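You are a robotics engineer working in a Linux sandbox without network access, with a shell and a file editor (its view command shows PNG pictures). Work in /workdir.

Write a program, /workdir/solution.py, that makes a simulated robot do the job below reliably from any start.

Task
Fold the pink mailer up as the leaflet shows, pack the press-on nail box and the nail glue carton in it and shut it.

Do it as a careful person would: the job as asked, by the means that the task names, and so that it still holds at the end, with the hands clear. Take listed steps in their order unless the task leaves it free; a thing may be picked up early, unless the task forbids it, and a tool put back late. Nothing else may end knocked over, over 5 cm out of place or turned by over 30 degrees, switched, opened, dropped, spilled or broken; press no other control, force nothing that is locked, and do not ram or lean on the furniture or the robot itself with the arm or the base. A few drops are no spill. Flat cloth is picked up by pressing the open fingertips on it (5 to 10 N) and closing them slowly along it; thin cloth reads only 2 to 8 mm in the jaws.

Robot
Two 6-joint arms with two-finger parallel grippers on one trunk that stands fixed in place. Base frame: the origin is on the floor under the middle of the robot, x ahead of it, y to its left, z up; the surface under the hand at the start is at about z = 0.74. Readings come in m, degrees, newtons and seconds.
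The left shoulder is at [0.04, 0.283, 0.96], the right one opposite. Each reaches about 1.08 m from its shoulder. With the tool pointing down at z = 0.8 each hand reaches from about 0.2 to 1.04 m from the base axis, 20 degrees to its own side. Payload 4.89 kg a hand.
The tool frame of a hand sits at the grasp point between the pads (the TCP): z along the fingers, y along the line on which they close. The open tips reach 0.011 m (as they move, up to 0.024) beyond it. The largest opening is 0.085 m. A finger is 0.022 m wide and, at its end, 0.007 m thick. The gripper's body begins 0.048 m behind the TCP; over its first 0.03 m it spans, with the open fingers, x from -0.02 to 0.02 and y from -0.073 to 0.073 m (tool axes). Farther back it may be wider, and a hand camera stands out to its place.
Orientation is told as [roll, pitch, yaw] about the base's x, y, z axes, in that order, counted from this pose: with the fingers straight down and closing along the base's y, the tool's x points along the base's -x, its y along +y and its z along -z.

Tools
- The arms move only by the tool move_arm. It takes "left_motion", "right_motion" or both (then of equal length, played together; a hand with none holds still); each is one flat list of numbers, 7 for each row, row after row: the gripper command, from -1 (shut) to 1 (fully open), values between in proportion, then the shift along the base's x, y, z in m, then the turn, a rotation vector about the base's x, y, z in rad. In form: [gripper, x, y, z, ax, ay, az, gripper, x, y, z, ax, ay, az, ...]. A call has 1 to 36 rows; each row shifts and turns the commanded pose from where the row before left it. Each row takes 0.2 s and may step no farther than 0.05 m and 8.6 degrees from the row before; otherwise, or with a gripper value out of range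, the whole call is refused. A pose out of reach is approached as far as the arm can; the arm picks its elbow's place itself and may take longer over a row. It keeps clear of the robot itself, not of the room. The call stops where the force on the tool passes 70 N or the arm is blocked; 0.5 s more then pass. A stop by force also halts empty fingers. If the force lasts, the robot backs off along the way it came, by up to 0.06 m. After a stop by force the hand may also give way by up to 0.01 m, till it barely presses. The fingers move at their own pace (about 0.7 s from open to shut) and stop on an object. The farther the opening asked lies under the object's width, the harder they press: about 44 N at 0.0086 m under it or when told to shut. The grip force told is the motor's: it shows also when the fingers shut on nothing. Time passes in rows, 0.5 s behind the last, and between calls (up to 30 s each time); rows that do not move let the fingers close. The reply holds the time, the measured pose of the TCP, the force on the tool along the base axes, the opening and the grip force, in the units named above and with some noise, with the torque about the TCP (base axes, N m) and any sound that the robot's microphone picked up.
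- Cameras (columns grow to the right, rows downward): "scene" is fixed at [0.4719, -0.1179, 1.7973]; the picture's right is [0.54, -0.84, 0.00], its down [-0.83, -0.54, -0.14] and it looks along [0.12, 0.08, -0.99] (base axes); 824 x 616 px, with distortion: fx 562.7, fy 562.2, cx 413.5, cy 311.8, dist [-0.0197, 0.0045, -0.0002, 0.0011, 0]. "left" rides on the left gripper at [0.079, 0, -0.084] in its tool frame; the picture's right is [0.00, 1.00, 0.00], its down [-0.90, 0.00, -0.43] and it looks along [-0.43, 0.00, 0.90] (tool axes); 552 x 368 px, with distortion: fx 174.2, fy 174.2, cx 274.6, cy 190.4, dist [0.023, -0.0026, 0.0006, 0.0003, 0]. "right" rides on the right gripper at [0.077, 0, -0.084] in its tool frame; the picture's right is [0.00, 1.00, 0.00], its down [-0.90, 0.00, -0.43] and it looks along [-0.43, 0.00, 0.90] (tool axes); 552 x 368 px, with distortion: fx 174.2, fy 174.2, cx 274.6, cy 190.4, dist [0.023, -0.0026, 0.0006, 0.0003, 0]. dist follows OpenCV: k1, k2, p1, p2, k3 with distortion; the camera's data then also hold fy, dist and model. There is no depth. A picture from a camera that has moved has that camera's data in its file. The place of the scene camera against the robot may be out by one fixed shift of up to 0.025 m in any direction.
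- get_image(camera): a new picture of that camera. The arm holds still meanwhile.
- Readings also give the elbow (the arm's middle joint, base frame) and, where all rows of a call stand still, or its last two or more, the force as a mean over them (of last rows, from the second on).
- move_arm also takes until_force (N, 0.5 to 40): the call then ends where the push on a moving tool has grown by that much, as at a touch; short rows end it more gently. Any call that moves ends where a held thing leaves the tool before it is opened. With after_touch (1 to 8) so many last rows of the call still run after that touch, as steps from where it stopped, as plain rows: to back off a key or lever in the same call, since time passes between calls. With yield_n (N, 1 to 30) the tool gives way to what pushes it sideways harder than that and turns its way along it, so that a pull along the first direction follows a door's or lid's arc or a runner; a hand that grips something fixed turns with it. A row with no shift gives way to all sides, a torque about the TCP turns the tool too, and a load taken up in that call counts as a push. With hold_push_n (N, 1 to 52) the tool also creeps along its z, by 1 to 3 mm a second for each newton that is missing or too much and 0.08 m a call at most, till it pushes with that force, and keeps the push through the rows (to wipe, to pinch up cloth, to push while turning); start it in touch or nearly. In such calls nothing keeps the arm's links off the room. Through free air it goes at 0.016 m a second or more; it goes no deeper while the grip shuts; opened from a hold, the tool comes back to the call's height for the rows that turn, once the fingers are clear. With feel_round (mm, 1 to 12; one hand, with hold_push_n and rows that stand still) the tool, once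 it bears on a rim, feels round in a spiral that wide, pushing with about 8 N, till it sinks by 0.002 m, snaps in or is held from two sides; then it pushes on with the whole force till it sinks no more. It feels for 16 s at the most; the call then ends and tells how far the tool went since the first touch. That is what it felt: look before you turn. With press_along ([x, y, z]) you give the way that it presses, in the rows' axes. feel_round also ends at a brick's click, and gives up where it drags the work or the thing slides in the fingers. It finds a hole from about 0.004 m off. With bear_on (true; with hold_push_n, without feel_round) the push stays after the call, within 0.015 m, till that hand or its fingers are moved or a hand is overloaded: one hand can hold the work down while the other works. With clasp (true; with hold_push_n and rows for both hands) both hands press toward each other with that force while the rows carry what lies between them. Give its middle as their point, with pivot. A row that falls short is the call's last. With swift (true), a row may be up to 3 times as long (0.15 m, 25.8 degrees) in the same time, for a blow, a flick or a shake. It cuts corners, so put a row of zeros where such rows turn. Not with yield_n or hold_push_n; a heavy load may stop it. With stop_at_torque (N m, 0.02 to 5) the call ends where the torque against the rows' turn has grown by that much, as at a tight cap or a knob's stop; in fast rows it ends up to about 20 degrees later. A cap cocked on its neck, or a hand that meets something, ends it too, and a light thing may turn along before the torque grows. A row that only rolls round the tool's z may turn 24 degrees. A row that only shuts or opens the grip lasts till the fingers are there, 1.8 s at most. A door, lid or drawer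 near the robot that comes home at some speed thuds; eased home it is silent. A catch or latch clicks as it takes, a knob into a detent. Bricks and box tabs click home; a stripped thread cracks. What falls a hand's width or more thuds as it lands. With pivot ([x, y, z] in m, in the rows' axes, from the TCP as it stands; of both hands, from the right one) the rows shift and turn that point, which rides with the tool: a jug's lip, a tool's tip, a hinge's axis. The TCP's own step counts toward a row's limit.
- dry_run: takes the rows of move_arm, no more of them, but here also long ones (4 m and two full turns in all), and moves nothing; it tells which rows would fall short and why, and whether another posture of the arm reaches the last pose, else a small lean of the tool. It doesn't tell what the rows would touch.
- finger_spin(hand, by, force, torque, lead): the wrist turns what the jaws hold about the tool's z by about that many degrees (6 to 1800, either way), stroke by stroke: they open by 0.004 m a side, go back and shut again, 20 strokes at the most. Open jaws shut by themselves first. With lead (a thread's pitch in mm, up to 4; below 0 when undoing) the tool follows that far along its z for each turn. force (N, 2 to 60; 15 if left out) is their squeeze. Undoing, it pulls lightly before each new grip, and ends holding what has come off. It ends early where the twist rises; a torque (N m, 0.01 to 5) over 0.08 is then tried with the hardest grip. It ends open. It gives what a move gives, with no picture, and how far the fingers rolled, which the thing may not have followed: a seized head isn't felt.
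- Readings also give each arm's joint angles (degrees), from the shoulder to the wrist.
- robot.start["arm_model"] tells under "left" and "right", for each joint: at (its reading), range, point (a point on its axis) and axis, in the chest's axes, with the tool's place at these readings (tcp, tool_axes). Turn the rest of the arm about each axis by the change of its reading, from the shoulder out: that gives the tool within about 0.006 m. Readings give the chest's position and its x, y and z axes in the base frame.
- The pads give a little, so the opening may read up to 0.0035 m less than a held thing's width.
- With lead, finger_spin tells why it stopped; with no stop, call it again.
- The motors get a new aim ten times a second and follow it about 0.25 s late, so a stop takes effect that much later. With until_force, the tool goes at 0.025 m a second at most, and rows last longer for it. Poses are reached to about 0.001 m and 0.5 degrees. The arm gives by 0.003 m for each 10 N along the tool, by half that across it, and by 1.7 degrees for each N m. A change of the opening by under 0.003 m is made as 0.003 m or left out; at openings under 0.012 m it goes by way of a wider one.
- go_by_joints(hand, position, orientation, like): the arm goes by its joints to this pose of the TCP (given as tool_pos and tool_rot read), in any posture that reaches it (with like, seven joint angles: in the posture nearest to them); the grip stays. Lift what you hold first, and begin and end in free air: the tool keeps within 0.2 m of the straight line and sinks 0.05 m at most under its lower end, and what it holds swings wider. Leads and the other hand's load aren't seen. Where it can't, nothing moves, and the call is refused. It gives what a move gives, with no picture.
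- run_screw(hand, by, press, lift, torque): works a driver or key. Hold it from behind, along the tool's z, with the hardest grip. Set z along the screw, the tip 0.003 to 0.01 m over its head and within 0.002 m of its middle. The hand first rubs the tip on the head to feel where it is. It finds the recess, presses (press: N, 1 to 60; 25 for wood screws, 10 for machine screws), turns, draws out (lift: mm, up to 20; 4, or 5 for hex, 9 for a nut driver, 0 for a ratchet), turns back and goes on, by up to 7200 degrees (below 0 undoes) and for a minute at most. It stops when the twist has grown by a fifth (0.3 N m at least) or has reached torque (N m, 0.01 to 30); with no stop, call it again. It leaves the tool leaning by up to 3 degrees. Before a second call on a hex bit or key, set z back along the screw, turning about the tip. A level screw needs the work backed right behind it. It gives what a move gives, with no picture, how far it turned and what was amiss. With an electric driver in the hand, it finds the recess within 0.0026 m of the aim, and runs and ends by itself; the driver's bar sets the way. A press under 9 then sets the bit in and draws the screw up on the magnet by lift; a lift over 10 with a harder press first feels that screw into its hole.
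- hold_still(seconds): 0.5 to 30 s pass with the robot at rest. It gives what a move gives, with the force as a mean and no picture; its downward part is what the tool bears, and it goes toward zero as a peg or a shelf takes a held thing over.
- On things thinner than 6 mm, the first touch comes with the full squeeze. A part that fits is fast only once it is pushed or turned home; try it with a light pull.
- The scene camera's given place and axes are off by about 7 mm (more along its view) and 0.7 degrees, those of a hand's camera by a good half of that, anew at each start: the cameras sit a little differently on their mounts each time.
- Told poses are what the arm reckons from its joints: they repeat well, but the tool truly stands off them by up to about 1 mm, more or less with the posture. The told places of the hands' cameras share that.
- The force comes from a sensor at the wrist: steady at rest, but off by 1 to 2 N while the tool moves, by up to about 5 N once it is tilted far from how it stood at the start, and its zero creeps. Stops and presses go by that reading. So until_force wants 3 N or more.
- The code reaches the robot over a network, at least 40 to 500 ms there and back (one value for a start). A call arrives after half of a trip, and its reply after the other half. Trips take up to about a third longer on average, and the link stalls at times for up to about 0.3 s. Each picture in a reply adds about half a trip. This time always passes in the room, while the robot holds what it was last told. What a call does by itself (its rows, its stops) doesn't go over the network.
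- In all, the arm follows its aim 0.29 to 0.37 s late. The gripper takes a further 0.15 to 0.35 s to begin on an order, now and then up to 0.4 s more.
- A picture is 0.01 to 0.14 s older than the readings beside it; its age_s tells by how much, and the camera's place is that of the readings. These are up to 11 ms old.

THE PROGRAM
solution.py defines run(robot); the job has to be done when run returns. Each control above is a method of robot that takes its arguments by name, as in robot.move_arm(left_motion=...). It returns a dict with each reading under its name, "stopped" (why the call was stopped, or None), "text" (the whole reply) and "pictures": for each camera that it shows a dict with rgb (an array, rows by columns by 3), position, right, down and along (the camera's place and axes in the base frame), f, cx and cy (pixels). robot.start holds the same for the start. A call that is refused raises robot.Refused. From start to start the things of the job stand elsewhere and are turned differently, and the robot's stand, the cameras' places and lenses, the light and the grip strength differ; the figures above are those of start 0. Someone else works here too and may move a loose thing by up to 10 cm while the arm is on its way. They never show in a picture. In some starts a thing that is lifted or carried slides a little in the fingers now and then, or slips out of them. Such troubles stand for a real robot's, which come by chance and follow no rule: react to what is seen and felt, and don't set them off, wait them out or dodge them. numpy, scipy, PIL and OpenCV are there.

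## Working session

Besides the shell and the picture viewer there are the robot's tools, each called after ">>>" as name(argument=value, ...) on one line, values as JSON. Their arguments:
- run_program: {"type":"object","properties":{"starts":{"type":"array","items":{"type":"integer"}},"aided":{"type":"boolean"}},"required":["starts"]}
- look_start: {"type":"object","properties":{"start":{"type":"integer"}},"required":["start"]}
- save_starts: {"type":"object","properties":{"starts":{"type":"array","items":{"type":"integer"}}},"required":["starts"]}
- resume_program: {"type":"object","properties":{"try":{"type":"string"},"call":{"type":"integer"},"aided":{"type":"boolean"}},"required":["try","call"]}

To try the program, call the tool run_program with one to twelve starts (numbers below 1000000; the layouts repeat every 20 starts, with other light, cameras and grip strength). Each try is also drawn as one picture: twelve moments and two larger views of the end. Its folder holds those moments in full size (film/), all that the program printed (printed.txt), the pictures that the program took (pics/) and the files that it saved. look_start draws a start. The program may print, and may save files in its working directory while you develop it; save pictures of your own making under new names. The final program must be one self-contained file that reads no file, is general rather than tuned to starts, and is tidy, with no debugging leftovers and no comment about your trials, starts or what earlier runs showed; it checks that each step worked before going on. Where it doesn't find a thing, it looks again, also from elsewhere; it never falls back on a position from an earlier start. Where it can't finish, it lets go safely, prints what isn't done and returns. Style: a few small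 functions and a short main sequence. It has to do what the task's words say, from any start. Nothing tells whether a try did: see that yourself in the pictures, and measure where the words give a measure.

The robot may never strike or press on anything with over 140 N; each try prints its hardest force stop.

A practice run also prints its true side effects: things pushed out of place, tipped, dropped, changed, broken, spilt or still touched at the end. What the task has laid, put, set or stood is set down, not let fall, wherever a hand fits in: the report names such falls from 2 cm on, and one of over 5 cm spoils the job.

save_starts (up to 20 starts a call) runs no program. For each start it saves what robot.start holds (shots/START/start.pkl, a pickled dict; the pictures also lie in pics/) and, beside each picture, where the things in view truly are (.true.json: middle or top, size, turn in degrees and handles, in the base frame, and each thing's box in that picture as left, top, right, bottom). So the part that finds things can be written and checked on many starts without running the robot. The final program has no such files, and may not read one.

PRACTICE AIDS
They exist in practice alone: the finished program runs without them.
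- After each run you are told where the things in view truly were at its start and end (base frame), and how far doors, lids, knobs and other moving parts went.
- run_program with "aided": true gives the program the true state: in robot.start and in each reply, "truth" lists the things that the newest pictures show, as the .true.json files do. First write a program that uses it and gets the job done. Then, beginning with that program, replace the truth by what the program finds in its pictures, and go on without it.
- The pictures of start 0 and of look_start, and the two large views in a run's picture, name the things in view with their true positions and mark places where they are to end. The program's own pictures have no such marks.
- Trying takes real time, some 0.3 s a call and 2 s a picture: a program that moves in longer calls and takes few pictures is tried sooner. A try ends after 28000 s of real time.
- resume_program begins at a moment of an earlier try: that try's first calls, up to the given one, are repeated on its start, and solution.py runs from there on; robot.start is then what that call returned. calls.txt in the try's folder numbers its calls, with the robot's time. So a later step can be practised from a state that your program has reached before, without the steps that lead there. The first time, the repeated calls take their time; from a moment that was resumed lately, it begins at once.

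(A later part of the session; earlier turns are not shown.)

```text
truly, parts that move: pink mailer right back ear turns from 90 (shut) to 0 (open) degrees: 0 at the start, 0 to 90 on the way, 90 at the end; pink mailer right inner wall turns from 90 (shut) to 0 (open) degrees: 0 at the start, 0 to 110.3 on the way, 94.6 at the end; pink mailer right wall top turns from 90 (shut) to 0 (open) degrees: 0 at the start, 0 to 87.9 on the way, 84.7 at the end; pink mailer right outer wall turns from 90 (shut) to 0 (open) degrees: -0 at the start, -0 to 90.4 on the way, 89.5 at the end; pink mailer right lid wing turns from 90 (shut) to 0 (open) degrees: 0 at the start, -1.3 to 172 on the way, 91.5 at the end; pink mailer right front ear turns from 90 (shut) to 0 (open) degrees: -0 at the start, -0 to 90 on the way, 89.5 at the end; pink mailer back wall turns from 90 (shut) to 0 (open) degrees: -0 at the start, -0 to 123.7 on the way, 91.3 at the end; pink mailer lid turns from 90 (shut) to 0 (open) degrees: -0 at the start, -29.9 to 91.3 on the way, 91.2 at the end

start 10: the program ran to its end; ended at 717 s after 340 calls; force stops 0; side effects: none; picture: runs/032_start10/film.png
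truly, at the start (base frame, m): pink mailer middle [0.534, -0.061, 0.741], turned -112.0 degrees; press-on nail box middle [0.635, 0.271, 0.748], turned 26.0 degrees; pink mailer inside top [0.538, -0.063, 0.743], turned -112.0 degrees; nail glue carton middle [0.57, -0.374, 0.748], turned 16.0 degrees; pink mailer left inner wall middle [0.605, 0.113, 0.741], turned to 0.0 degrees (shut 90.0, open 0.0); pink mailer left front ear middle [0.501, 0.075, 0.741], turned to -0.0 degrees (shut 90.0, open 0.0); pink mailer left wall top middle [0.593, 0.083, 0.741], turned to 0.0 degrees (shut 90.0, open 0.0); pink mailer left outer wall middle [0.581, 0.053, 0.741], turned to -0.0 degrees (shut 90.0, open 0.0); pink mailer left back ear middle [0.653, 0.013, 0.741], turned to 0.0 degrees (shut 90.0, open 0.0); pink mailer front wall middle [0.457, -0.03, 0.741], turned to 0.0 degrees (shut 90.0, open 0.0); pink mailer right inner wall middle [0.463, -0.235, 0.741], turned to 0.0 degrees (shut 90.0, open 0.0); pink mailer right wall top middle [0.475, -0.205, 0.741], turned to 0.0 degrees (shut 90.0, open 0.0); pink mailer right back ear middle [0.567, -0.197, 0.741], turned to 0.0 degrees (shut 90.0, open 0.0); pink mailer back wall middle [0.611, -0.093, 0.741], turned to -0.0 degrees (shut 90.0, open 0.0); pink mailer left lid wing middle [0.727, -0.028, 0.741], turned to 0.0 degrees (shut 90.0, open 0.0); pink mailer right outer wall middle [0.487, -0.175, 0.741], turned to -0.0 degrees (shut 90.0, open 0.0)
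truly, at the end (base frame, m): pink mailer right wall top middle [0.499, -0.127, 0.801], turned to 81.2 degrees (shut 90.0, open 0.0); pink mailer left wall top middle [0.512, 0.053, 0.801], turned to 79.9 degrees (shut 90.0, open 0.0); pink mailer right lid wing middle [0.5, -0.118, 0.777], turned to 91.3 degrees (shut 90.0, open 0.0); pink mailer left lid wing middle [0.512, 0.044, 0.777], turned to 91.9 degrees (shut 90.0, open 0.0); pink mailer right inner wall middle [0.499, -0.123, 0.773], turned to 98.0 degrees (shut 90.0, open 0.0); pink mailer right outer wall middle [0.499, -0.13, 0.771], turned to 89.6 degrees (shut 90.0, open 0.0); pink mailer left inner wall middle [0.512, 0.049, 0.773], turned to 99.3 degrees (shut 90.0, open 0.0); pink mailer left outer wall middle [0.512, 0.056, 0.771], turned to 89.6 degrees (shut 90.0, open 0.0); pink mailer lid middle [0.506, -0.037, 0.798], turned to 91.3 degrees (shut 90.0, open 0.0); pink mailer front wall middle [0.451, -0.033, 0.771], turned to 89.2 degrees (shut 90.0, open 0.0); pink mailer tuck flap middle [0.454, -0.033, 0.77], turned to 88.2 degrees (shut 90.0, open 0.0); pink mailer back wall middle [0.559, -0.041, 0.771], turned to 91.2 degrees (shut 90.0, open 0.0)
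truly, parts that move: pink mailer left inner wall turns from 90 (shut) to 0 (open) degrees: 0 at the start, 0 to 109.5 on the way, 99.3 at the end; pink mailer left front ear turns from 90 (shut) to 0 (open) degrees: -0 at the start, -0 to 90 on the way, 89.5 at the end; pink mailer left wall top turns from 90 (shut) to 0 (open) degrees: 0 at the start, 0 to 99.1 on the way, 79.9 at the end; pink mailer left outer wall turns from 90 (shut) to 0 (open) degrees: -0 at the start, -0 to 90.4 on the way, 89.6 at the end; pink mailer left back ear turns from 90 (shut) to 0 (open) degrees: 0 at the start, 0 to 90 on the way, 89.5 at the end; pink mailer front wall turns from 90 (shut) to 0 (open) degrees: 0 at the start, 0 to 132.6 on the way, 89.2 at the end; pink mailer right inner wall turns from 90 (shut) to 0 (open) degrees: 0 at the start, 0 to 106.8 on the way, 98 at the end; pink mailer right wall top turns from 90 (shut) to 0 (open) degrees: 0 at the start, 0 to 98.7 on the way, 81.2 at the end

start 11: the program ran to its end; ended at 582 s after 260 calls; force stops 2, the hardest at 70 N; side effects: none; picture: runs/032_start11/film.png
truly, at the start (base frame, m): pink mailer middle [0.421, 0.066, 0.741], turned -136.0 degrees; press-on nail box middle [0.488, 0.385, 0.748], turned 128.0 degrees; pink mailer inside top [0.424, 0.064, 0.743], turned -136.0 degrees; nail glue carton middle [0.473, -0.238, 0.748], turned -92.0 degrees; pink mailer tuck flap middle [0.59, -0.109, 0.741], turned to -0.0 degrees (shut 90.0, open 0.0); pink mailer left inner wall middle [0.556, 0.197, 0.741], turned to 0.0 degrees (shut 90.0, open 0.0); pink mailer left front ear middle [0.446, 0.204, 0.741], turned to -0.0 degrees (shut 90.0, open 0.0); pink mailer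 left wall top middle [0.533, 0.175, 0.741], turned to 0.0 degrees (shut 90.0, open 0.0); pink mailer left outer wall middle [0.51, 0.152, 0.741], turned to -0.0 degrees (shut 90.0, open 0.0); pink mailer lid middle [0.536, -0.053, 0.741], turned to -0.0 degrees (shut 90.0, open 0.0); pink mailer right lid wing middle [0.462, -0.125, 0.741], turned to 0.0 degrees (shut 90.0, open 0.0); pink mailer left lid wing middle [0.611, 0.019, 0.741], turned to 0.0 degrees (shut 90.0, open 0.0); pink mailer front wall middle [0.363, 0.126, 0.741], turned to 0.0 degrees (shut 90.0, open 0.0); pink mailer left back ear middle [0.56, 0.086, 0.741], turned to 0.0 degrees (shut 90.0, open 0.0); leaflet middle [0.813, 0.123, 0.873], turned -97.0 degrees; pink mailer back wall middle [0.479, 0.006, 0.741], turned to -0.0 degrees (shut 90.0, open 0.0)
truly, at the end (base frame, m): pink mailer middle [0.491, 0.083, 0.741], turned -90.0 degrees; press-on nail box middle [0.488, 0.334, 0.748], turned 129.0 degrees; pink mailer inside top [0.495, 0.083, 0.743], turned -90.0 degrees; nail glue carton middle [0.473, -0.255, 0.748], turned -93.0 degrees; pink mailer left lid wing middle [0.615, 0.186, 0.829], turned to -0.0 degrees (shut 90.0, open 0.0); pink mailer right lid wing middle [0.614, -0.021, 0.829], turned to -1.4 degrees (shut 90.0, open 0.0); pink mailer left inner wall middle [0.491, 0.243, 0.782], turned to 56.5 degrees (shut 90.0, open 0.0); pink mailer left front ear middle [0.448, 0.176, 0.777], turned to 82.8 degrees (shut 90.0, open 0.0); pink mailer tuck flap middle [0.663, 0.082, 0.89], turned to 1.0 degrees (shut 90.0, open 0.0); pink mailer right front ear middle [0.447, -0.012, 0.777], turned to 78.8 degrees (shut 90.0, open 0.0); pink mailer left back ear middle [0.544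, 0.178, 0.778], turned to 77.7 degrees (shut 90.0, open 0.0); pink mailer right back ear middle [0.543, -0.01, 0.778], turned to 82.9 degrees (shut 90.0, open 0.0); pink mailer lid middle [0.614, 0.082, 0.829], turned to -1.0 degrees (shut 90.0, open 0.0); pink mailer left wall top middle [0.491, 0.238, 0.752], turned to 20.8 degrees (shut 90.0, open 0.0); pink mailer front wall middle [0.425, 0.083, 0.768], turned to 66.9 degrees (shut 90.0, open 0.0); pink mailer left outer wall middle [0.491, 0.205, 0.746], turned to 8.3 degrees (shut 90.0, open 0.0)
truly, parts that move: pink mailer tuck flap turns from 90 (shut) to 0 (open) degrees: -0 at the start, -0 to 11.7 on the way, 1 at the end; pink mailer left inner wall turns from 90 (shut) to 0 (open) degrees: 0 at the start, 0 to 125.1 on the way, 56.5 at the end; pink mailer left front ear turns from 90 (shut) to 0 (open) degrees: -0 at the start, -0.1 to 98.6 on the way, 82.8 at the end; pink mailer left wall top turns from 90 (shut) to 0 (open) degrees: 0 at the start, 0 to 56.3 on the way, 20.8 at the end; pink mailer left outer wall turns from 90 (shut) to 0 (open) degrees: -0 at the start, -6.1 to 90.4 on the way, 8.3 at the end; pink mailer lid turns from 90 (shut) to 0 (open) degrees: -0 at the start, -13.2 to 8 on the way, -1 at the end; pink mailer right lid wing turns from 90 (shut) to 0 (open) degrees: 0 at the start, -1.5 to 1.6 on the way, -1.4 at the end; pink mailer left lid wing turns from 90 (shut) to 0 (open) degrees: 0 at the start, 0 to 0 on the way, -0 at the end

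start 12: the program ran to its end; ended at 608 s after 279 calls; force stops 0; side effects: none; picture: runs/032_start12/film.png
truly, at the start (base frame, m): pink mailer middle [0.54, 0.089, 0.741], turned -75.0 degrees; press-on nail box middle [0.607, 0.443, 0.748], turned 168.0 degrees; pink mailer inside top [0.544, 0.09, 0.743], turned -75.0 degrees; nail glue carton middle [0.607, -0.286, 0.748], turned -69.0 degrees; pink mailer left back ear middle [0.589, 0.22, 0.741], turned to 0.0 degrees (shut 90.0, open 0.0); pink mailer left inner wall middle [0.49, 0.27, 0.741], turned to 0.0 degrees (shut 90.0, open 0.0); pink mailer left wall top middle [0.498, 0.239, 0.741], turned to 0.0 degrees (shut 90.0, open 0.0); pink mailer left outer wall middle [0.507, 0.207, 0.741], turned to -0.0 degrees (shut 90.0, open 0.0); pink mailer left lid wing middle [0.672, 0.233, 0.741], turned to 0.0 degrees (shut 90.0, open 0.0); pink mailer left front ear middle [0.43, 0.177, 0.741], turned to -0.0 degrees (shut 90.0, open 0.0); pink mailer right inner wall middle [0.59, -0.093, 0.741], turned to 0.0 degrees (shut 90.0, open 0.0); pink mailer back wall middle [0.62, 0.111, 0.741], turned to -0.0 degrees (shut 90.0, open 0.0); pink mailer lid middle [0.699, 0.133, 0.741], turned to -0.0 degrees (shut 90.0, open 0.0); pink mailer right wall top middle [0.581, -0.062, 0.741], turned to 0.0 degrees (shut 90.0, open 0.0); pink mailer right outer wall middle [0.572, -0.03, 0.741], turned to -0.0 degrees (shut 90.0, open 0.0); pink mailer front wall middle [0.46, 0.067, 0.741], turned to 0.0 degrees (shut 90.0, open 0.0)
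truly, at the end (base frame, m): pink mailer middle [0.503, 0.081, 0.741], turned -91.0 degrees; pink mailer right wall top middle [0.501, -0.01, 0.801], turned to 81.8 degrees (shut 90.0, open 0.0); pink mailer left wall top middle [0.505, 0.171, 0.801], turned to 84.1 degrees (shut 90.0, open 0.0); pink mailer right lid wing middle [0.502, -0.001, 0.777], turned to 91.4 degrees (shut 90.0, open 0.0); pink mailer left lid wing middle [0.506, 0.162, 0.777], turned to 91.4 degrees (shut 90.0, open 0.0); pink mailer left front ear middle [0.474, 0.171, 0.77], turned to 89.5 degrees (shut 90.0, open 0.0); pink mailer right inner wall middle [0.501, -0.006, 0.772], turned to 97.4 degrees (shut 90.0, open 0.0); pink mailer right outer wall middle [0.5, -0.013, 0.771], turned to 89.6 degrees (shut 90.0, open 0.0); pink mailer left inner wall middle [0.505, 0.167, 0.772], turned to 95.2 degrees (shut 90.0, open 0.0); pink mailer left outer wall middle [0.505, 0.174, 0.771], turned to 89.6 degrees (shut 90.0, open 0.0); pink mailer lid middle [0.503, 0.081, 0.798], turned to 91.3 degrees (shut 90.0, open 0.0); pink mailer front wall middle [0.448, 0.082, 0.771], turned to 89.2 degrees (shut 90.0, open 0.0); pink mailer tuck flap middle [0.451, 0.082, 0.77], turned to 88.2 degrees (shut 90.0, open 0.0); pink mailer back wall middle [0.556, 0.079, 0.771], turned to 91.2 degrees (shut 90.0, open 0.0)
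truly, parts that move: pink mailer left back ear turns from 90 (shut) to 0 (open) degrees: 0 at the start, 0 to 89.8 on the way, 89.5 at the end; pink mailer left inner wall turns from 90 (shut) to 0 (open) degrees: 0 at the start, 0 to 108.1 on the way, 95.2 at the end; pink mailer left wall top turns from 90 (shut) to 0 (open) degrees: 0 at the start, 0 to 97.9 on the way, 84.1 at the end; pink mailer left outer wall turns from 90 (shut) to 0 (open) degrees: -0 at the start, -0 to 90.3 on the way, 89.6 at the end; pink mailer left lid wing turns from 90 (shut) to 0 (open) degrees: 0 at the start, 0 to 172 on the way, 91.4 at the end; pink mailer left front ear turns from 90 (shut) to 0 (open) degrees: -0 at the start, -0 to 89.8 on the way, 89.5 at the end; pink mailer right inner wall turns from 90 (shut) to 0 (open) degrees: 0 at the start, 0 to 108.9 on the way, 97.4 at the end; pink mailer back wall turns from 90 (shut) to 0 (open) degrees: -0 at the start, -0 to 124.3 on the way, 91.2 at the end

start 13: the program crashed; ended at 900 s after 405 calls; force stops 2, the hardest at 70 N; side effects: none; picture: runs/032_start13/film.png
truly, at the start (base frame, m): pink mailer middle [0.558, -0.01, 0.741], turned -73.0 degrees; press-on nail box middle [0.574, 0.34, 0.748], turned -151.0 degrees; pink mailer inside top [0.562, -0.009, 0.743], turned -73.0 degrees; nail glue carton middle [0.637, -0.345, 0.748], turned 73.0 degrees; pink mailer right inner wall middle [0.614, -0.19, 0.741], turned to 0.0 degrees (shut 90.0, open 0.0); pink mailer left lid wing middle [0.687, 0.138, 0.741], turned to 0.0 degrees (shut 90.0, open 0.0); pink mailer right wall top middle [0.604, -0.159, 0.741], turned to 0.0 degrees (shut 90.0, open 0.0); pink mailer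 right outer wall middle [0.595, -0.128, 0.741], turned to -0.0 degrees (shut 90.0, open 0.0); pink mailer right back ear middle [0.67, -0.094, 0.741], turned to 0.0 degrees (shut 90.0, open 0.0); pink mailer left back ear middle [0.604, 0.123, 0.741], turned to 0.0 degrees (shut 90.0, open 0.0); pink mailer right lid wing middle [0.748, -0.06, 0.741], turned to 0.0 degrees (shut 90.0, open 0.0); pink mailer right front ear middle [0.513, -0.143, 0.741], turned to -0.0 degrees (shut 90.0, open 0.0); pink mailer left inner wall middle [0.503, 0.17, 0.741], turned to 0.0 degrees (shut 90.0, open 0.0); pink mailer left wall top middle [0.513, 0.139, 0.741], turned to 0.0 degrees (shut 90.0, open 0.0); pink mailer left outer wall middle [0.522, 0.108, 0.741], turned to -0.0 degrees (shut 90.0, open 0.0); pink mailer lid middle [0.717, 0.039, 0.741], turned to -0.0 degrees (shut 90.0, open 0.0)
truly, at the end (base frame, m): pink mailer right wall top middle [0.635, 0.034, 0.8], turned to 94.1 degrees (shut 90.0, open 0.0); pink mailer left wall top middle [0.611, 0.212, 0.801], turned to 84.4 degrees (shut 90.0, open 0.0); pink mailer right lid wing middle [0.635, 0.042, 0.777], turned to 89.0 degrees (shut 90.0, open 0.0); pink mailer right outer wall middle [0.636, 0.03, 0.771], turned to 89.6 degrees (shut 90.0, open 0.0); pink mailer right inner wall middle [0.635, 0.038, 0.771], turned to 85.2 degrees (shut 90.0, open 0.0); pink mailer left lid wing middle [0.613, 0.205, 0.777], turned to 89.3 degrees (shut 90.0, open 0.0); pink mailer left outer wall middle [0.61, 0.216, 0.771], turned to 89.5 degrees (shut 90.0, open 0.0); pink mailer left inner wall middle [0.611, 0.209, 0.772], turned to 94.9 degrees (shut 90.0, open 0.0); pink mailer lid middle [0.624, 0.123, 0.798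], turned to 91.5 degrees (shut 90.0, open 0.0); pink mailer tuck flap middle [0.572, 0.116, 0.77], turned to 88.1 degrees (shut 90.0, open 0.0); pink mailer front wall middle [0.569, 0.116, 0.771], turned to 89.3 degrees (shut 90.0, open 0.0); pink mailer back wall middle [0.676, 0.13, 0.771], turned to 91.0 degrees (shut 90.0, open 0.0); leaflet middle [0.956, 0.067, 0.873], turned -86.0 degrees
truly, parts that move: pink mailer right inner wall turns from 90 (shut) to 0 (open) degrees: 0 at the start, 0 to 109.7 on the way, 85.2 at the end; pink mailer left lid wing turns from 90 (shut) to 0 (open) degrees: 0 at the start, 0 to 172 on the way, 89.3 at the end; pink mailer right wall top turns from 90 (shut) to 0 (open) degrees: 0 at the start, 0 to 99.1 on the way, 94.1 at the end; pink mailer right outer wall turns from 90 (shut) to 0 (open) degrees: -0 at the start, -0 to 90.6 on the way, 89.6 at the end; pink mailer right back ear turns from 90 (shut) to 0 (open) degrees: 0 at the start, 0 to 91.2 on the way, 89.5 at the end; pink mailer left back ear turns from 90 (shut) to 0 (open) degrees: 0 at the start, 0 to 91.2 on the way, 89.5 at the end; pink mailer right lid wing turns from 90 (shut) to 0 (open) degrees: 0 at the start, -1.3 to 172 on the way, 89 at the end; pink mailer right front ear turns from 90 (shut) to 0 (open) degrees: -0 at the start, -0 to 91.2 on the way, 89.5 at the end
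Traceback (most recent call last):
  File "solution.py", line 940, in work
    hoped = action(job, *side)
  File "solution.py", line 1001, in g
    r = f(*a, **k)
  File "solution.py", line 899, in shut
    fold_tuck(job, side)
    ~~~~~~~~~^^^^^^^^^^^
  File "solution.py", line 867, in fold_tuck
    job.go({side: way+[at(lid, tuck, gap) for gap in (60, 40, 20, 0, 0, 0, 0, 0)]})
    ~~~~~~^^^^^^^^^^^^^^^^^^^^^^^^^^^^^^^^^^^^^^^^^^^^^^^^^^^^^^^^^^^^^^^^^^^^^^^^^
  File "solution.py", line 365, in go
    raise Setback(stop)
<run_path>.Setback: stopped in row 17 (left hand): the force on the tool passed its limit at 70 N (the readings are from after the stop); the commanded pose is now the measured one

During handling of the above exception, another exception occurred:

Traceback (most recent call last):
  File "solution.py", line 952, in run
    work(job)
    ~~~~^^^^^
  File "solution.py", line 943, in work
    back_off(job)
    ~~~~~~~~^^^^^
  File "solution.py", line 928, in back_off
    job.go({s: way+[raised(way[0], 10, 50), raised(way[0], 90, 60)] for s, way in ways.items()})
    ~~~~~~^^^^^^^^^^^^^^^^^^^^^^^^^^^^^^^^^^^^^^^^^^^^^^^^^^^^^^^^^^^^^^^^^^^^^^^^^^^^^^^^^^^^^^
  File "solution.py", line 365, in go
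    raise Setback(stop)
<run_path>.Setback: stopped in row 7 (left hand): the arm was blocked; the commanded pose is now the measured one

During handling of the above exception, another exception occurred:

Traceback (most recent call last):
  File "solution.py", line 956, in run
    back_off(job)
    ~~~~~~~~^^^^^
  File "solution.py", line 928, in back_off
    job.go({s: way+[raised(way[0], 10, 50), raised(way[0], 90, 60)] for s, way in ways.items()})
    ~~~~~~^^^^^^^^^^^^^^^^^^^^^^^^^^^^^^^^^^^^^^^^^^^^^^^^^^^^^^^^^^^^^^^^^^^^^^^^^^^^^^^^^^^^^^
  File "solution.py", line 365, in go
    raise Setback(stop)
<run_path>.Setback: stopped in row 7 (left hand): the arm was blocked; the commanded pose is now the measured one

start 14: the program ran to its end; ended at 657 s after 293 calls; force stops 0; side effects: none; picture: runs/032_start14/film.png
truly, at the start (base frame, m): pink mailer middle [0.563, 0.069, 0.741], turned -109.0 degrees; press-on nail box middle [0.64, 0.359, 0.748], turned 20.0 degrees; pink mailer inside top [0.567, 0.068, 0.743], turned -109.0 degrees; nail glue carton middle [0.63, -0.221, 0.748], turned -159.0 degrees; pink mailer left inner wall middle [0.624, 0.247, 0.741], turned to 0.0 degrees (shut 90.0, open 0.0); pink mailer left wall top middle [0.614, 0.217, 0.741], turned to 0.0 degrees (shut 90.0, open 0.0); pink mailer left front ear middle [0.522, 0.203, 0.741], turned to -0.0 degrees (shut 90.0, open 0.0); pink mailer left outer wall middle [0.603, 0.186, 0.741], turned to -0.0 degrees (shut 90.0, open 0.0); pink mailer right inner wall middle [0.502, -0.109, 0.741], turned to 0.0 degrees (shut 90.0, open 0.0); pink mailer right wall top middle [0.513, -0.078, 0.741], turned to 0.0 degrees (shut 90.0, open 0.0);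 pink mailer right outer wall middle [0.523, -0.047, 0.741], turned to -0.0 degrees (shut 90.0, open 0.0); pink mailer right back ear middle [0.604, -0.065, 0.741], turned to 0.0 degrees (shut 90.0, open 0.0); pink mailer right lid wing middle [0.687, -0.083, 0.741], turned to 0.0 degrees (shut 90.0, open 0.0); pink mailer right front ear middle [0.449, -0.012, 0.741], turned to -0.0 degrees (shut 90.0, open 0.0); pink mailer left back ear middle [0.678, 0.15, 0.741], turned to 0.0 degrees (shut 90.0, open 0.0); pink mailer back wall middle [0.642, 0.042, 0.741], turned to -0.0 degrees (shut 90.0, open 0.0)
truly, at the end (base frame, m): pink mailer right wall top middle [0.505, -0.017, 0.801], turned to 80.2 degrees (shut 90.0, open 0.0); pink mailer left wall top middle [0.509, 0.163, 0.801], turned to 78.3 degrees (shut 90.0, open 0.0); pink mailer right lid wing middle [0.506, -0.009, 0.777], turned to 91.1 degrees (shut 90.0, open 0.0); pink mailer left lid wing middle [0.51, 0.154, 0.777], turned to 91.4 degrees (shut 90.0, open 0.0); pink mailer right inner wall middle [0.505, -0.013, 0.773], turned to 99.0 degrees (shut 90.0, open 0.0); pink mailer left inner wall middle [0.509, 0.159, 0.773], turned to 100.8 degrees (shut 90.0, open 0.0); pink mailer right outer wall middle [0.505, -0.02, 0.771], turned to 89.6 degrees (shut 90.0, open 0.0); pink mailer left outer wall middle [0.509, 0.166, 0.771], turned to 89.6 degrees (shut 90.0, open 0.0); pink mailer lid middle [0.507, 0.073, 0.798], turned to 91.3 degrees (shut 90.0, open 0.0); pink mailer front wall middle [0.453, 0.074, 0.771], turned to 89.2 degrees (shut 90.0, open 0.0); pink mailer tuck flap middle [0.456, 0.074, 0.77], turned to 88.3 degrees (shut 90.0, open 0.0); pink mailer back wall middle [0.56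, 0.072, 0.771], turned to 91.2 degrees (shut 90.0, open 0.0)
truly, parts that move: pink mailer left inner wall turns from 90 (shut) to 0 (open) degrees: 0 at the start, 0 to 117.4 on the way, 100.8 at the end; pink mailer left wall top turns from 90 (shut) to 0 (open) degrees: 0 at the start, 0 to 79.7 on the way, 78.3 at the end; pink mailer left front ear turns from 90 (shut) to 0 (open) degrees: -0 at the start, -0 to 89.9 on the way, 89.5 at the end; pink mailer left outer wall turns from 90 (shut) to 0 (open) degrees: -0 at the start, -0 to 90.4 on the way, 89.6 at the end; pink mailer right inner wall turns from 90 (shut) to 0 (open) degrees: 0 at the start, 0 to 109.7 on the way, 99 at the end; pink mailer right wall top turns from 90 (shut) to 0 (open) degrees: 0 at the start, 0 to 98.1 on the way, 80.2 at the end; pink mailer right outer wall turns from 90 (shut) to 0 (open) degrees: -0 at the start, -0 to 90.4 on the way, 89.6 at the end; pink mailer right back ear turns from 90 (shut) to 0 (open) degrees: 0 at the start, 0 to 89.9 on the way, 89.5 at the end

start 15: the program ran to its end; ended at 612 s after 254 calls; force stops 0; side effects: none; picture: runs/032_start15/film.png
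truly, at the start (base frame, m): pink mailer middle [0.538, -0.01, 0.741], turned -81.0 degrees; press-on nail box middle [0.645, 0.308, 0.748], turned 52.0 degrees; pink mailer inside top [0.542, -0.009, 0.743], turned -81.0 degrees; nail glue carton middle [0.54, -0.301, 0.748], turned -116.0 degrees; pink mailer left lid wing middle [0.685, 0.119, 0.741], turned to 0.0 degrees (shut 90.0, open 0.0); pink mailer left back ear middle [0.601, 0.116, 0.741], turned to 0.0 degrees (shut 90.0, open 0.0); pink mailer left inner wall middle [0.508, 0.176, 0.741], turned to 0.0 degrees (shut 90.0, open 0.0); pink mailer left wall top middle [0.513, 0.144, 0.741], turned to 0.0 degrees (shut 90.0, open 0.0); pink mailer left outer wall middle [0.518, 0.112, 0.741], turned to -0.0 degrees (shut 90.0, open 0.0); pink mailer lid middle [0.701, 0.017, 0.741], turned to -0.0 degrees (shut 90.0, open 0.0); pink mailer tuck flap middle [0.778, 0.03, 0.741], turned to -0.0 degrees (shut 90.0, open 0.0); pink mailer back wall middle [0.621, 0.004, 0.741], turned to -0.0 degrees (shut 90.0, open 0.0); pink mailer right inner wall middle [0.568, -0.195, 0.741], turned to 0.0 degrees (shut 90.0, open 0.0); pink mailer left front ear middle [0.439, 0.089, 0.741], turned to -0.0 degrees (shut 90.0, open 0.0); pink mailer right wall top middle [0.563, -0.163, 0.741], turned to 0.0 degrees (shut 90.0, open 0.0); pink mailer right outer wall middle [0.558, -0.131, 0.741], turned to -0.0 degrees (shut 90.0, open 0.0)
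truly, at the end (base frame, m): pink mailer right wall top middle [0.494, -0.091, 0.801], turned to 81.9 degrees (shut 90.0, open 0.0); pink mailer left wall top middle [0.498, 0.089, 0.8], turned to 93.8 degrees (shut 90.0, open 0.0); pink mailer right lid wing middle [0.495, -0.082, 0.777], turned to 92.4 degrees (shut 90.0, open 0.0); pink mailer left lid wing middle [0.499, 0.08, 0.777], turned to 92.2 degrees (shut 90.0, open 0.0); pink mailer right inner wall middle [0.494, -0.087, 0.772], turned to 97.3 degrees (shut 90.0, open 0.0); pink mailer right outer wall middle [0.494, -0.095, 0.771], turned to 89.6 degrees (shut 90.0, open 0.0); pink mailer left outer wall middle [0.498, 0.092, 0.771], turned to 89.5 degrees (shut 90.0, open 0.0); pink mailer left inner wall middle [0.498, 0.085, 0.771], turned to 85.5 degrees (shut 90.0, open 0.0); pink mailer lid middle [0.496, -0.001, 0.798], turned to 91.3 degrees (shut 90.0, open 0.0); pink mailer front wall middle [0.442, 0.0, 0.771], turned to 89.2 degrees (shut 90.0, open 0.0); pink mailer tuck flap middle [0.445, 0.0, 0.77], turned to 88.2 degrees (shut 90.0, open 0.0); pink mailer back wall middle [0.549, -0.002, 0.771], turned to 91.2 degrees (shut 90.0, open 0.0)
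truly, parts that move: pink mailer left lid wing turns from 90 (shut) to 0 (open) degrees: 0 at the start, 0 to 172 on the way, 92.2 at the end; pink mailer left back ear turns from 90 (shut) to 0 (open) degrees: 0 at the start, 0 to 90 on the way, 89.5 at the end; pink mailer left inner wall turns from 90 (shut) to 0 (open) degrees: 0 at the start, 0 to 103.3 on the way, 85.5 at the end; pink mailer left wall top turns from 90 (shut) to 0 (open) degrees: 0 at the start, 0 to 98.7 on the way, 93.8 at the end; pink mailer left outer wall turns from 90 (shut) to 0 (open) degrees: -0 at the start, -0 to 90.4 on the way, 89.5 at the end; pink mailer lid turns from 90 (shut) to 0 (open) degrees: -0 at the start, -34.6 to 91.3 on the way, 91.3 at the end; pink mailer tuck flap turns from 90 (shut) to 0 (open) degrees: -0 at the start, -1.3 to 108 on the way, 88.2 at the end; pink mailer back wall turns from 90 (shut) to 0 (open) degrees: -0 at the start, -0 to 124.6 on the way, 91.2 at the end
```

```bash
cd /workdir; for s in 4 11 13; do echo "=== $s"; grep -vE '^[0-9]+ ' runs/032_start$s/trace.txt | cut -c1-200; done
```

```text
=== 4
  good1 span550 z17 s1.53 [328.0, 204.0, 22.0] err -4 -1 +0 z16 tilt0
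  good-1 span550 z17 s1.18 [-154.0, 188.0, -66.0] err -7 +18 -2 z16 tilt0
survey c9 p6 t9 513,-122,49 q0.97 [-0.8 +0.5 +0.3]
 mounts [-2.1, -1.2, 4.5, 0.1, -0.2, -0.2, -1.7, 1.6, 2.6, -0.0, 0.2, -0.5]
 lift 22 level 0.5
 lift 42 level 0.6
raise_front c49 p8 t70 516,-119,50 q0.96 [-2.1 -0.1 +0.6] F48
raise_back. c59 p9 t97 483,-49,-24 q0.93 [-1.9 +0.3 +0.1]
raise_back c69 p11 t119 484,-48,-23 q0.95 [-1.1 +0.8 -0.1] B59
centre c76 p13 t133 488,-49,0 q0.95 [-1.8 +0.4 +0.2] B56
bend_front c86 p15 t154 489,-48,-0 q0.94 [-1.8 +0.9 -0.3] F67
fold_ears1 c96 p17 t180 485,-48,-0 q0.94 [-1.7 +0.2 +0.6] B50 lFE82 lBE81
fold_ears-1 c106 p19 t206 483,-47,-0 q0.95 [-1.0 +0.6 -0.2] rFE82 rBE77
roll_side-1. c115 p20 t227 480,-47,-0 q0.94 [-1.8 +0.7 -0.2] rO38
 STOP 122 lock_side:663 stopped in row 13 (right hand): the held thing left the tool; the commanded pose is now th
roll_side-1 c141 p22 t291 483,-48,0 q0.95 [-1.1 -0.1 +0.1] B58 rO53 rT36 rI72
 STOP 146 lock_side:663 stopped in row 16 (right hand): the held thing left the tool; the commanded pose is now th
roll_side-1 c165 p24 t352 485,-50,-0 q0.96 [-1.4 +1.2 -0.2]
 STOP 168 roll_side:714 stopped in row 6 (left hand): the held thing left the tool; the commanded pose is now the 
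roll_side-1 c189 p26 t422 485,-52,-1 q0.95 [-1.2 +0.4 +0.5] lFE82/74
 STOP 194 lock_side:663 stopped in row 16 (right hand): the held thing left the tool; the commanded pose is now th
roll_side-1 c213 p28 t482 488,-54,-1 q0.92 [-1.3 +0.5 +0.4] lFE82/68 lBE79
 STOP 218 lock_side:663 stopped in row 16 (right hand): the held thing left the tool; the commanded pose is now th
roll_side-1 c237 p30 t542 490,-40,-1 q0.94 [-1.3 -0.1 -0.1] B55 lFE82/61 lBE63 rO48
fold_ears1 c247 p32 t567 488,-40,-1 q0.95 [-1.7 +0.3 -0.1] B52 lFE82 lBE83
 STOP 249 roll_side:710 stopped in row 17 (left hand): the held thing left the tool; the commanded pose is now the
roll_side-1 c271 p34 t634 490,-41,-1 q0.96 [-0.8 +0.8 -0.1] B59 rO52
Gave up: roll_side did not work. Not done: roll_side, roll_side, pack, pack, fold_wing, fold_wing, shut
=== 11
  good1 span550 z17 s1.69 [-190.0, 261.0, -4.0] err +1 -3 -0 z16 tilt0
  good-1 span550 z17 s1.10 [251.0, 155.0, 44.0] err +2 +14 +0 z16 tilt0
survey c9 p6 t10 423,66,-46 q0.97 [+1.9 -0.3 +0.0]
 mounts [-0.4, -1.3, -16.6, -0.1, -0.3, -0.3, 2.9, -1.1, 16.9, -0.3, 0.3, -0.1]
 lift 22 level 0.6
 lift 42 level -0.1
raise_front c48 p8 t70 425,63,-46 q0.96 [+1.9 -0.8 +0.0] F50
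raise_back. c58 p9 t95 405,74,24 q0.94 [+1.9 -1.6 -0.2]
raise_back c68 p11 t116 407,74,22 q0.93 [+1.8 -1.1 -0.3] B59
centre c75 p13 t130 490,80,0 q0.88 [+2.2 -1.0 +0.1]
bend_front c85 p15 t149 491,79,1 q0.87 [+2.2 -0.5 -0.5] F69 B56
fold_ears-1 c95 p17 t177 492,79,0 q0.87 [+2.3 -0.6 +0.5] B50 rFE81 rBE78
fold_ears1 c105 p19 t204 494,79,0 q0.86 [+2.5 -0.5 +0.3] lFE82 lBE79
roll_side1. c114 p20 t225 495,78,1 q0.90 [+1.5 -1.5 +0.7] lO37
roll_side1 c147 p22 t297 499,82,2 q0.84 [+2.0 -1.0 +0.3] F63 B57 lO51 lT34/29 lI76/67 rBE77
 search q0.41
roll_side1 c158 p24 t333 505,8,3 q0.89 [+1.8 +0.0 +0.1] F68 lO23 lT29 lI68 rBE79
centre c165 p26 t349 492,79,0 q0.87 [+1.9 -1.1 +0.2] F63
roll_side1. c174 p27 t370 494,78,0 q0.87 [+2.2 -1.4 +0.4] F69 lO15/23
roll_side1 c187 p29 t409 498,123,1 q0.79 [+1.5 -0.9 +0.4] F66 lFE30/83 lO5/13 lT14/29 lI84/70 rFE81/72 rBE73/62 rT16 rI-11
centre c194 p31 t422 492,79,0 q0.80 [+2.0 -0.7 +0.5] F61 lO15
fold_ears1 c204 p33 t447 493,80,19 q0.90 [+3.1 -1.5 -0.3] F68 B50 lFE80 lO10 lT4/21 rBE63
centre c211 p35 t461 491,80,0 q0.83 [+2.3 -0.8 +0.0] F62 rT16/1
fold_ears-1 c221 p37 t486 490,81,0 q0.82 [+1.7 -0.9 +0.0] F69 rFE82 rBE82
roll_side1. c230 p38 t507 492,80,0 q0.85 [+1.2 -0.9 +0.1]
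roll_side1 c243 p40 t545 492,80,-0 q0.85 [+1.4 -2.1 -0.0] B58 tuck3 lO16/7 lI77/56
 STOP 247 get_under_side:641 stopped in row 4 (left hand): the force on the tool passed its limit at 70 N (the readings
roll_side: stopped in row 4 (left hand): the force on the tool passed its limit at 70 N (the readings are from after the stop); the commanded pose is now the measured one
roll_side1 c251 p42 t563 494,81,-0 q0.83 [+1.6 -1.3 -0.0] B53
 STOP 255 get_under_side:641 stopped in row 4 (left hand): the force on the tool passed its limit at 70 N (the readings
roll_side: stopped in row 4 (left hand): the force on the tool passed its limit at 70 N (the readings are from after the stop); the commanded pose is now the measured one
roll_side1 c259 p44 t579 492,81,0 q0.79 [+1.2 -1.9 +0.0] lO20/8
Gave up: roll_side did not work. Not done: roll_side, roll_side, pack, pack, fold_wing, fold_wing, shut
=== 13
  good1 span550 z17 s1.68 [107.0, 332.0, 12.0] err -3 -3 -0 z16 tilt0
  good-1 span550 z17 s1.00 [-18.0, 324.0, -56.0] err -5 +17 -1 z16 tilt0
survey c9 p6 t11 558,-10,17 q0.96 [+0.3 -0.0 +0.3]
 mounts [1.7, 1.8, -6.9, 0.2, 0.3, -0.6, -0.1, 1.9, 4.8, -0.3, 0.2, -0.5]
 lift 20 level -1.1
 lift 27 level -1.0
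 lift 32 level -0.8
 STOP 54 raise_front:491 stopped in row 6 (left hand): the held thing left the tool; the commanded pose is now the 
raise_front c59 p8 t89 564,-9,17 q0.97 [-0.6 +0.4 +0.5]
 lift 22 level -1.1
 lift 42 level -1.3
 STOP 96 raise_front:491 stopped in row 6 (left hand): the held thing left the tool; the commanded pose is now the 
raise_front c101 p10 t156 569,-8,18 q0.96 [-0.7 +0.4 -0.3] F11
 lift 42 level -1.8
raise_front c126 p12 t197 572,-7,18 q0.97 [-0.4 -0.1 -0.2] F49
raise_back. c136 p13 t221 528,7,-25 q0.96 [-0.8 +0.6 +0.5]
raise_back c146 p15 t244 528,8,-24 q0.91 [-0.4 -0.1 -0.2] B59
centre c153 p17 t258 492,5,0 q0.95 [-0.6 +0.6 +0.2] B56
bend_front c163 p19 t278 494,3,1 q0.94 [-0.2 +0.4 -0.2] F67
fold_ears-1 c173 p21 t306 493,5,1 q0.94 [-0.5 +0.7 +0.3] B52 rFE80 rBE75
fold_ears1 c183 p23 t332 492,5,1 q0.96 [+0.1 +0.6 +0.5] lFE83 lBE81
roll_side1. c192 p24 t354 492,4,2 q0.92 [-0.2 +0.4 -0.2] lO36
roll_side1 c209 p26 t407 CLICK 495,2,3 q0.94 [-0.2 +1.1 -0.2] F89 B88 lFE91 lBE90 lO89 lT83 lI98
roll_side-1 c231 p28 t463 CLICK 494,2,3 q0.93 [-0.1 +0.9 -0.2] rFE91 rBE90 rO88 rT83 rI98
lean_lid c237 p30 t479 493,2,3 q0.94 [+0.2 +0.7 -0.0] L-10
  good-1 span520 z17 s1.31 [125.0, 353.0, -71.0] err -1 +1 +0 z16 tilt0
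  good-1 span130 z17 s1.35 [125.0, 355.0, -71.0] err -1 -1 +0 z16 tilt0
  good-1 span30 z86 s0.52 None 
  good-1 span70 z20 s1.12 [8.0, 52.0, -2.0] err +2 +2 +2 z20 tilt0
pack-1 c253 p36 t505 493,1,3 q0.94 [+0.1 +0.2 +0.0]
  good1 span520 z17 s1.93 [98.0, 334.0, 25.0] err -1 +0 -0 z16 tilt0
  good1 span130 z17 s1.84 [96.0, 334.0, 25.0] err -3 +0 -0 z16 tilt0
  good1 span30 z94 s1.30 [-5.0, 24.0, 90.0] err -1 +4 +0 z94 tilt0
  good1 span70 z20 s1.61 [-4.0, 20.0, 90.0] err -2 +0 +0 z20 tilt0
pack1 c269 p42 t532 495,2,3 q0.94 [+0.3 +0.6 +0.6]
fold_wing1 c277 p44 t553 497,1,3 q0.95 [-0.2 +0.0 -0.2] lW89
fold_wing-1 c285 p46 t575 497,1,3 q0.95 [-0.2 +1.0 -0.2] rW89
shut. c294 p47 t603 497,0,3 q0.88 [+0.1 -0.6 -0.2] L4 tuck56
shut c303 p49 t626 482,5,11 q0.94 [+0.2 +0.6 +0.5] L49 tuck43
 STOP 304 take_front:509 stopped in row 13 (right hand): the force on the tool passed its limit at 70 N (the readin
centre: stopped in row 13 (right hand): the force on the tool passed its limit at 70 N (the readings are from after the stop); the commanded pose is now the measured one
centre c308 p51 t636 530,21,15 q0.98 [+0.4 -0.0 -0.1] tuck55 rO91
centre: the front wall is not in the jaws
centre c313 p53 t649 573,40,17 q0.98 [+0.0 +0.7 +0.5]
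centre: the front wall is not in the jaws
centre c318 p55 t661 601,57,19 q0.97 [-0.3 -0.2 +0.7] L53 tuck52
shut. c328 p56 t685 614,86,5 q0.96 [+0.1 -1.2 +0.4] L41 tuck55/49 lW90
 SHORT 329 fold_tuck:867 ['left hand out of reach, approached as far as the arm can: row 15 (row 15: joint 4 at its end (1 is at the shoulder); sho']
 search q0.17
shut: the mailer is not to be made out
 search q0.12
shut c338 p59 t710 564,111,29 q0.97 [+0.4 -0.4 +0.1] tuck45
shut. c345 p60 t734 563,111,29 q0.91 [-0.5 -0.8 -0.4] L-3
shut. c351 p61 t751 564,112,29 q0.93 [-0.2 -0.4 -0.3] L6 tuck56
shut c360 p63 t773 563,113,29 q0.96 [+0.5 -0.1 +0.1] L83/91 tuck83
 search q0.33
shut. c367 p64 t796 652,90,105 q0.62 [+60.3 -51.2 +89.8] F95/89 B90 L92 tuck52/88 rO87 rT83 rI98/94
 SHORT 368 fold_tuck:867 ['left hand out of reach, approached as far as the arm can: row 21 (row 21: the arm would meet the other arm; short by 0.0']
 SHORT 369 fold_tuck:867 ['left hand out of reach, approached as far as the arm can: row 1 (row 1: the arm would meet the other arm; short by 0.013']
 search q0.32
shut. c374 p65 t817 580,155,22 q0.95 [+0.0 -0.3 +0.5] L87/92 tuck77/88
shut c383 p67 t840 574,154,21 q0.94 [+0.9 -0.2 +0.1] F90 L82/91 tuck92
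 search q0.37
shut: the mailer is not to be made out
shut c394 p70 t869 618,141,7 q0.96 [+0.1 -0.0 +0.0] tuck92 rT83/94 rI98/85
 STOP 399 open_lid:858 stopped in row 3 (right hand): the held thing left the tool; the commanded pose is now the
 search q0.61
shut. c402 p71 t890 629,123,11 q0.63 [+5.8 -7.7 +1.3] L86/92
 STOP 403 fold_tuck:867 stopped in row 17 (left hand): the force on the tool passed its limit at 70 N (the reading
shut: stopped in row 17 (left hand): the force on the tool passed its limit at 70 N (the readings are from after the stop); the commanded pose is now the measured one
 STOP 404 back_off:928 stopped in row 7 (left hand): the arm was blocked; the commanded pose is now the measured 
Gave up: stopped in row 7 (left hand): the arm was blocked; the commanded pose is now the measured one. Not done: 
 STOP 405 back_off:928 stopped in row 7 (left hand): the arm was blocked; the commanded pose is now the measured 
```

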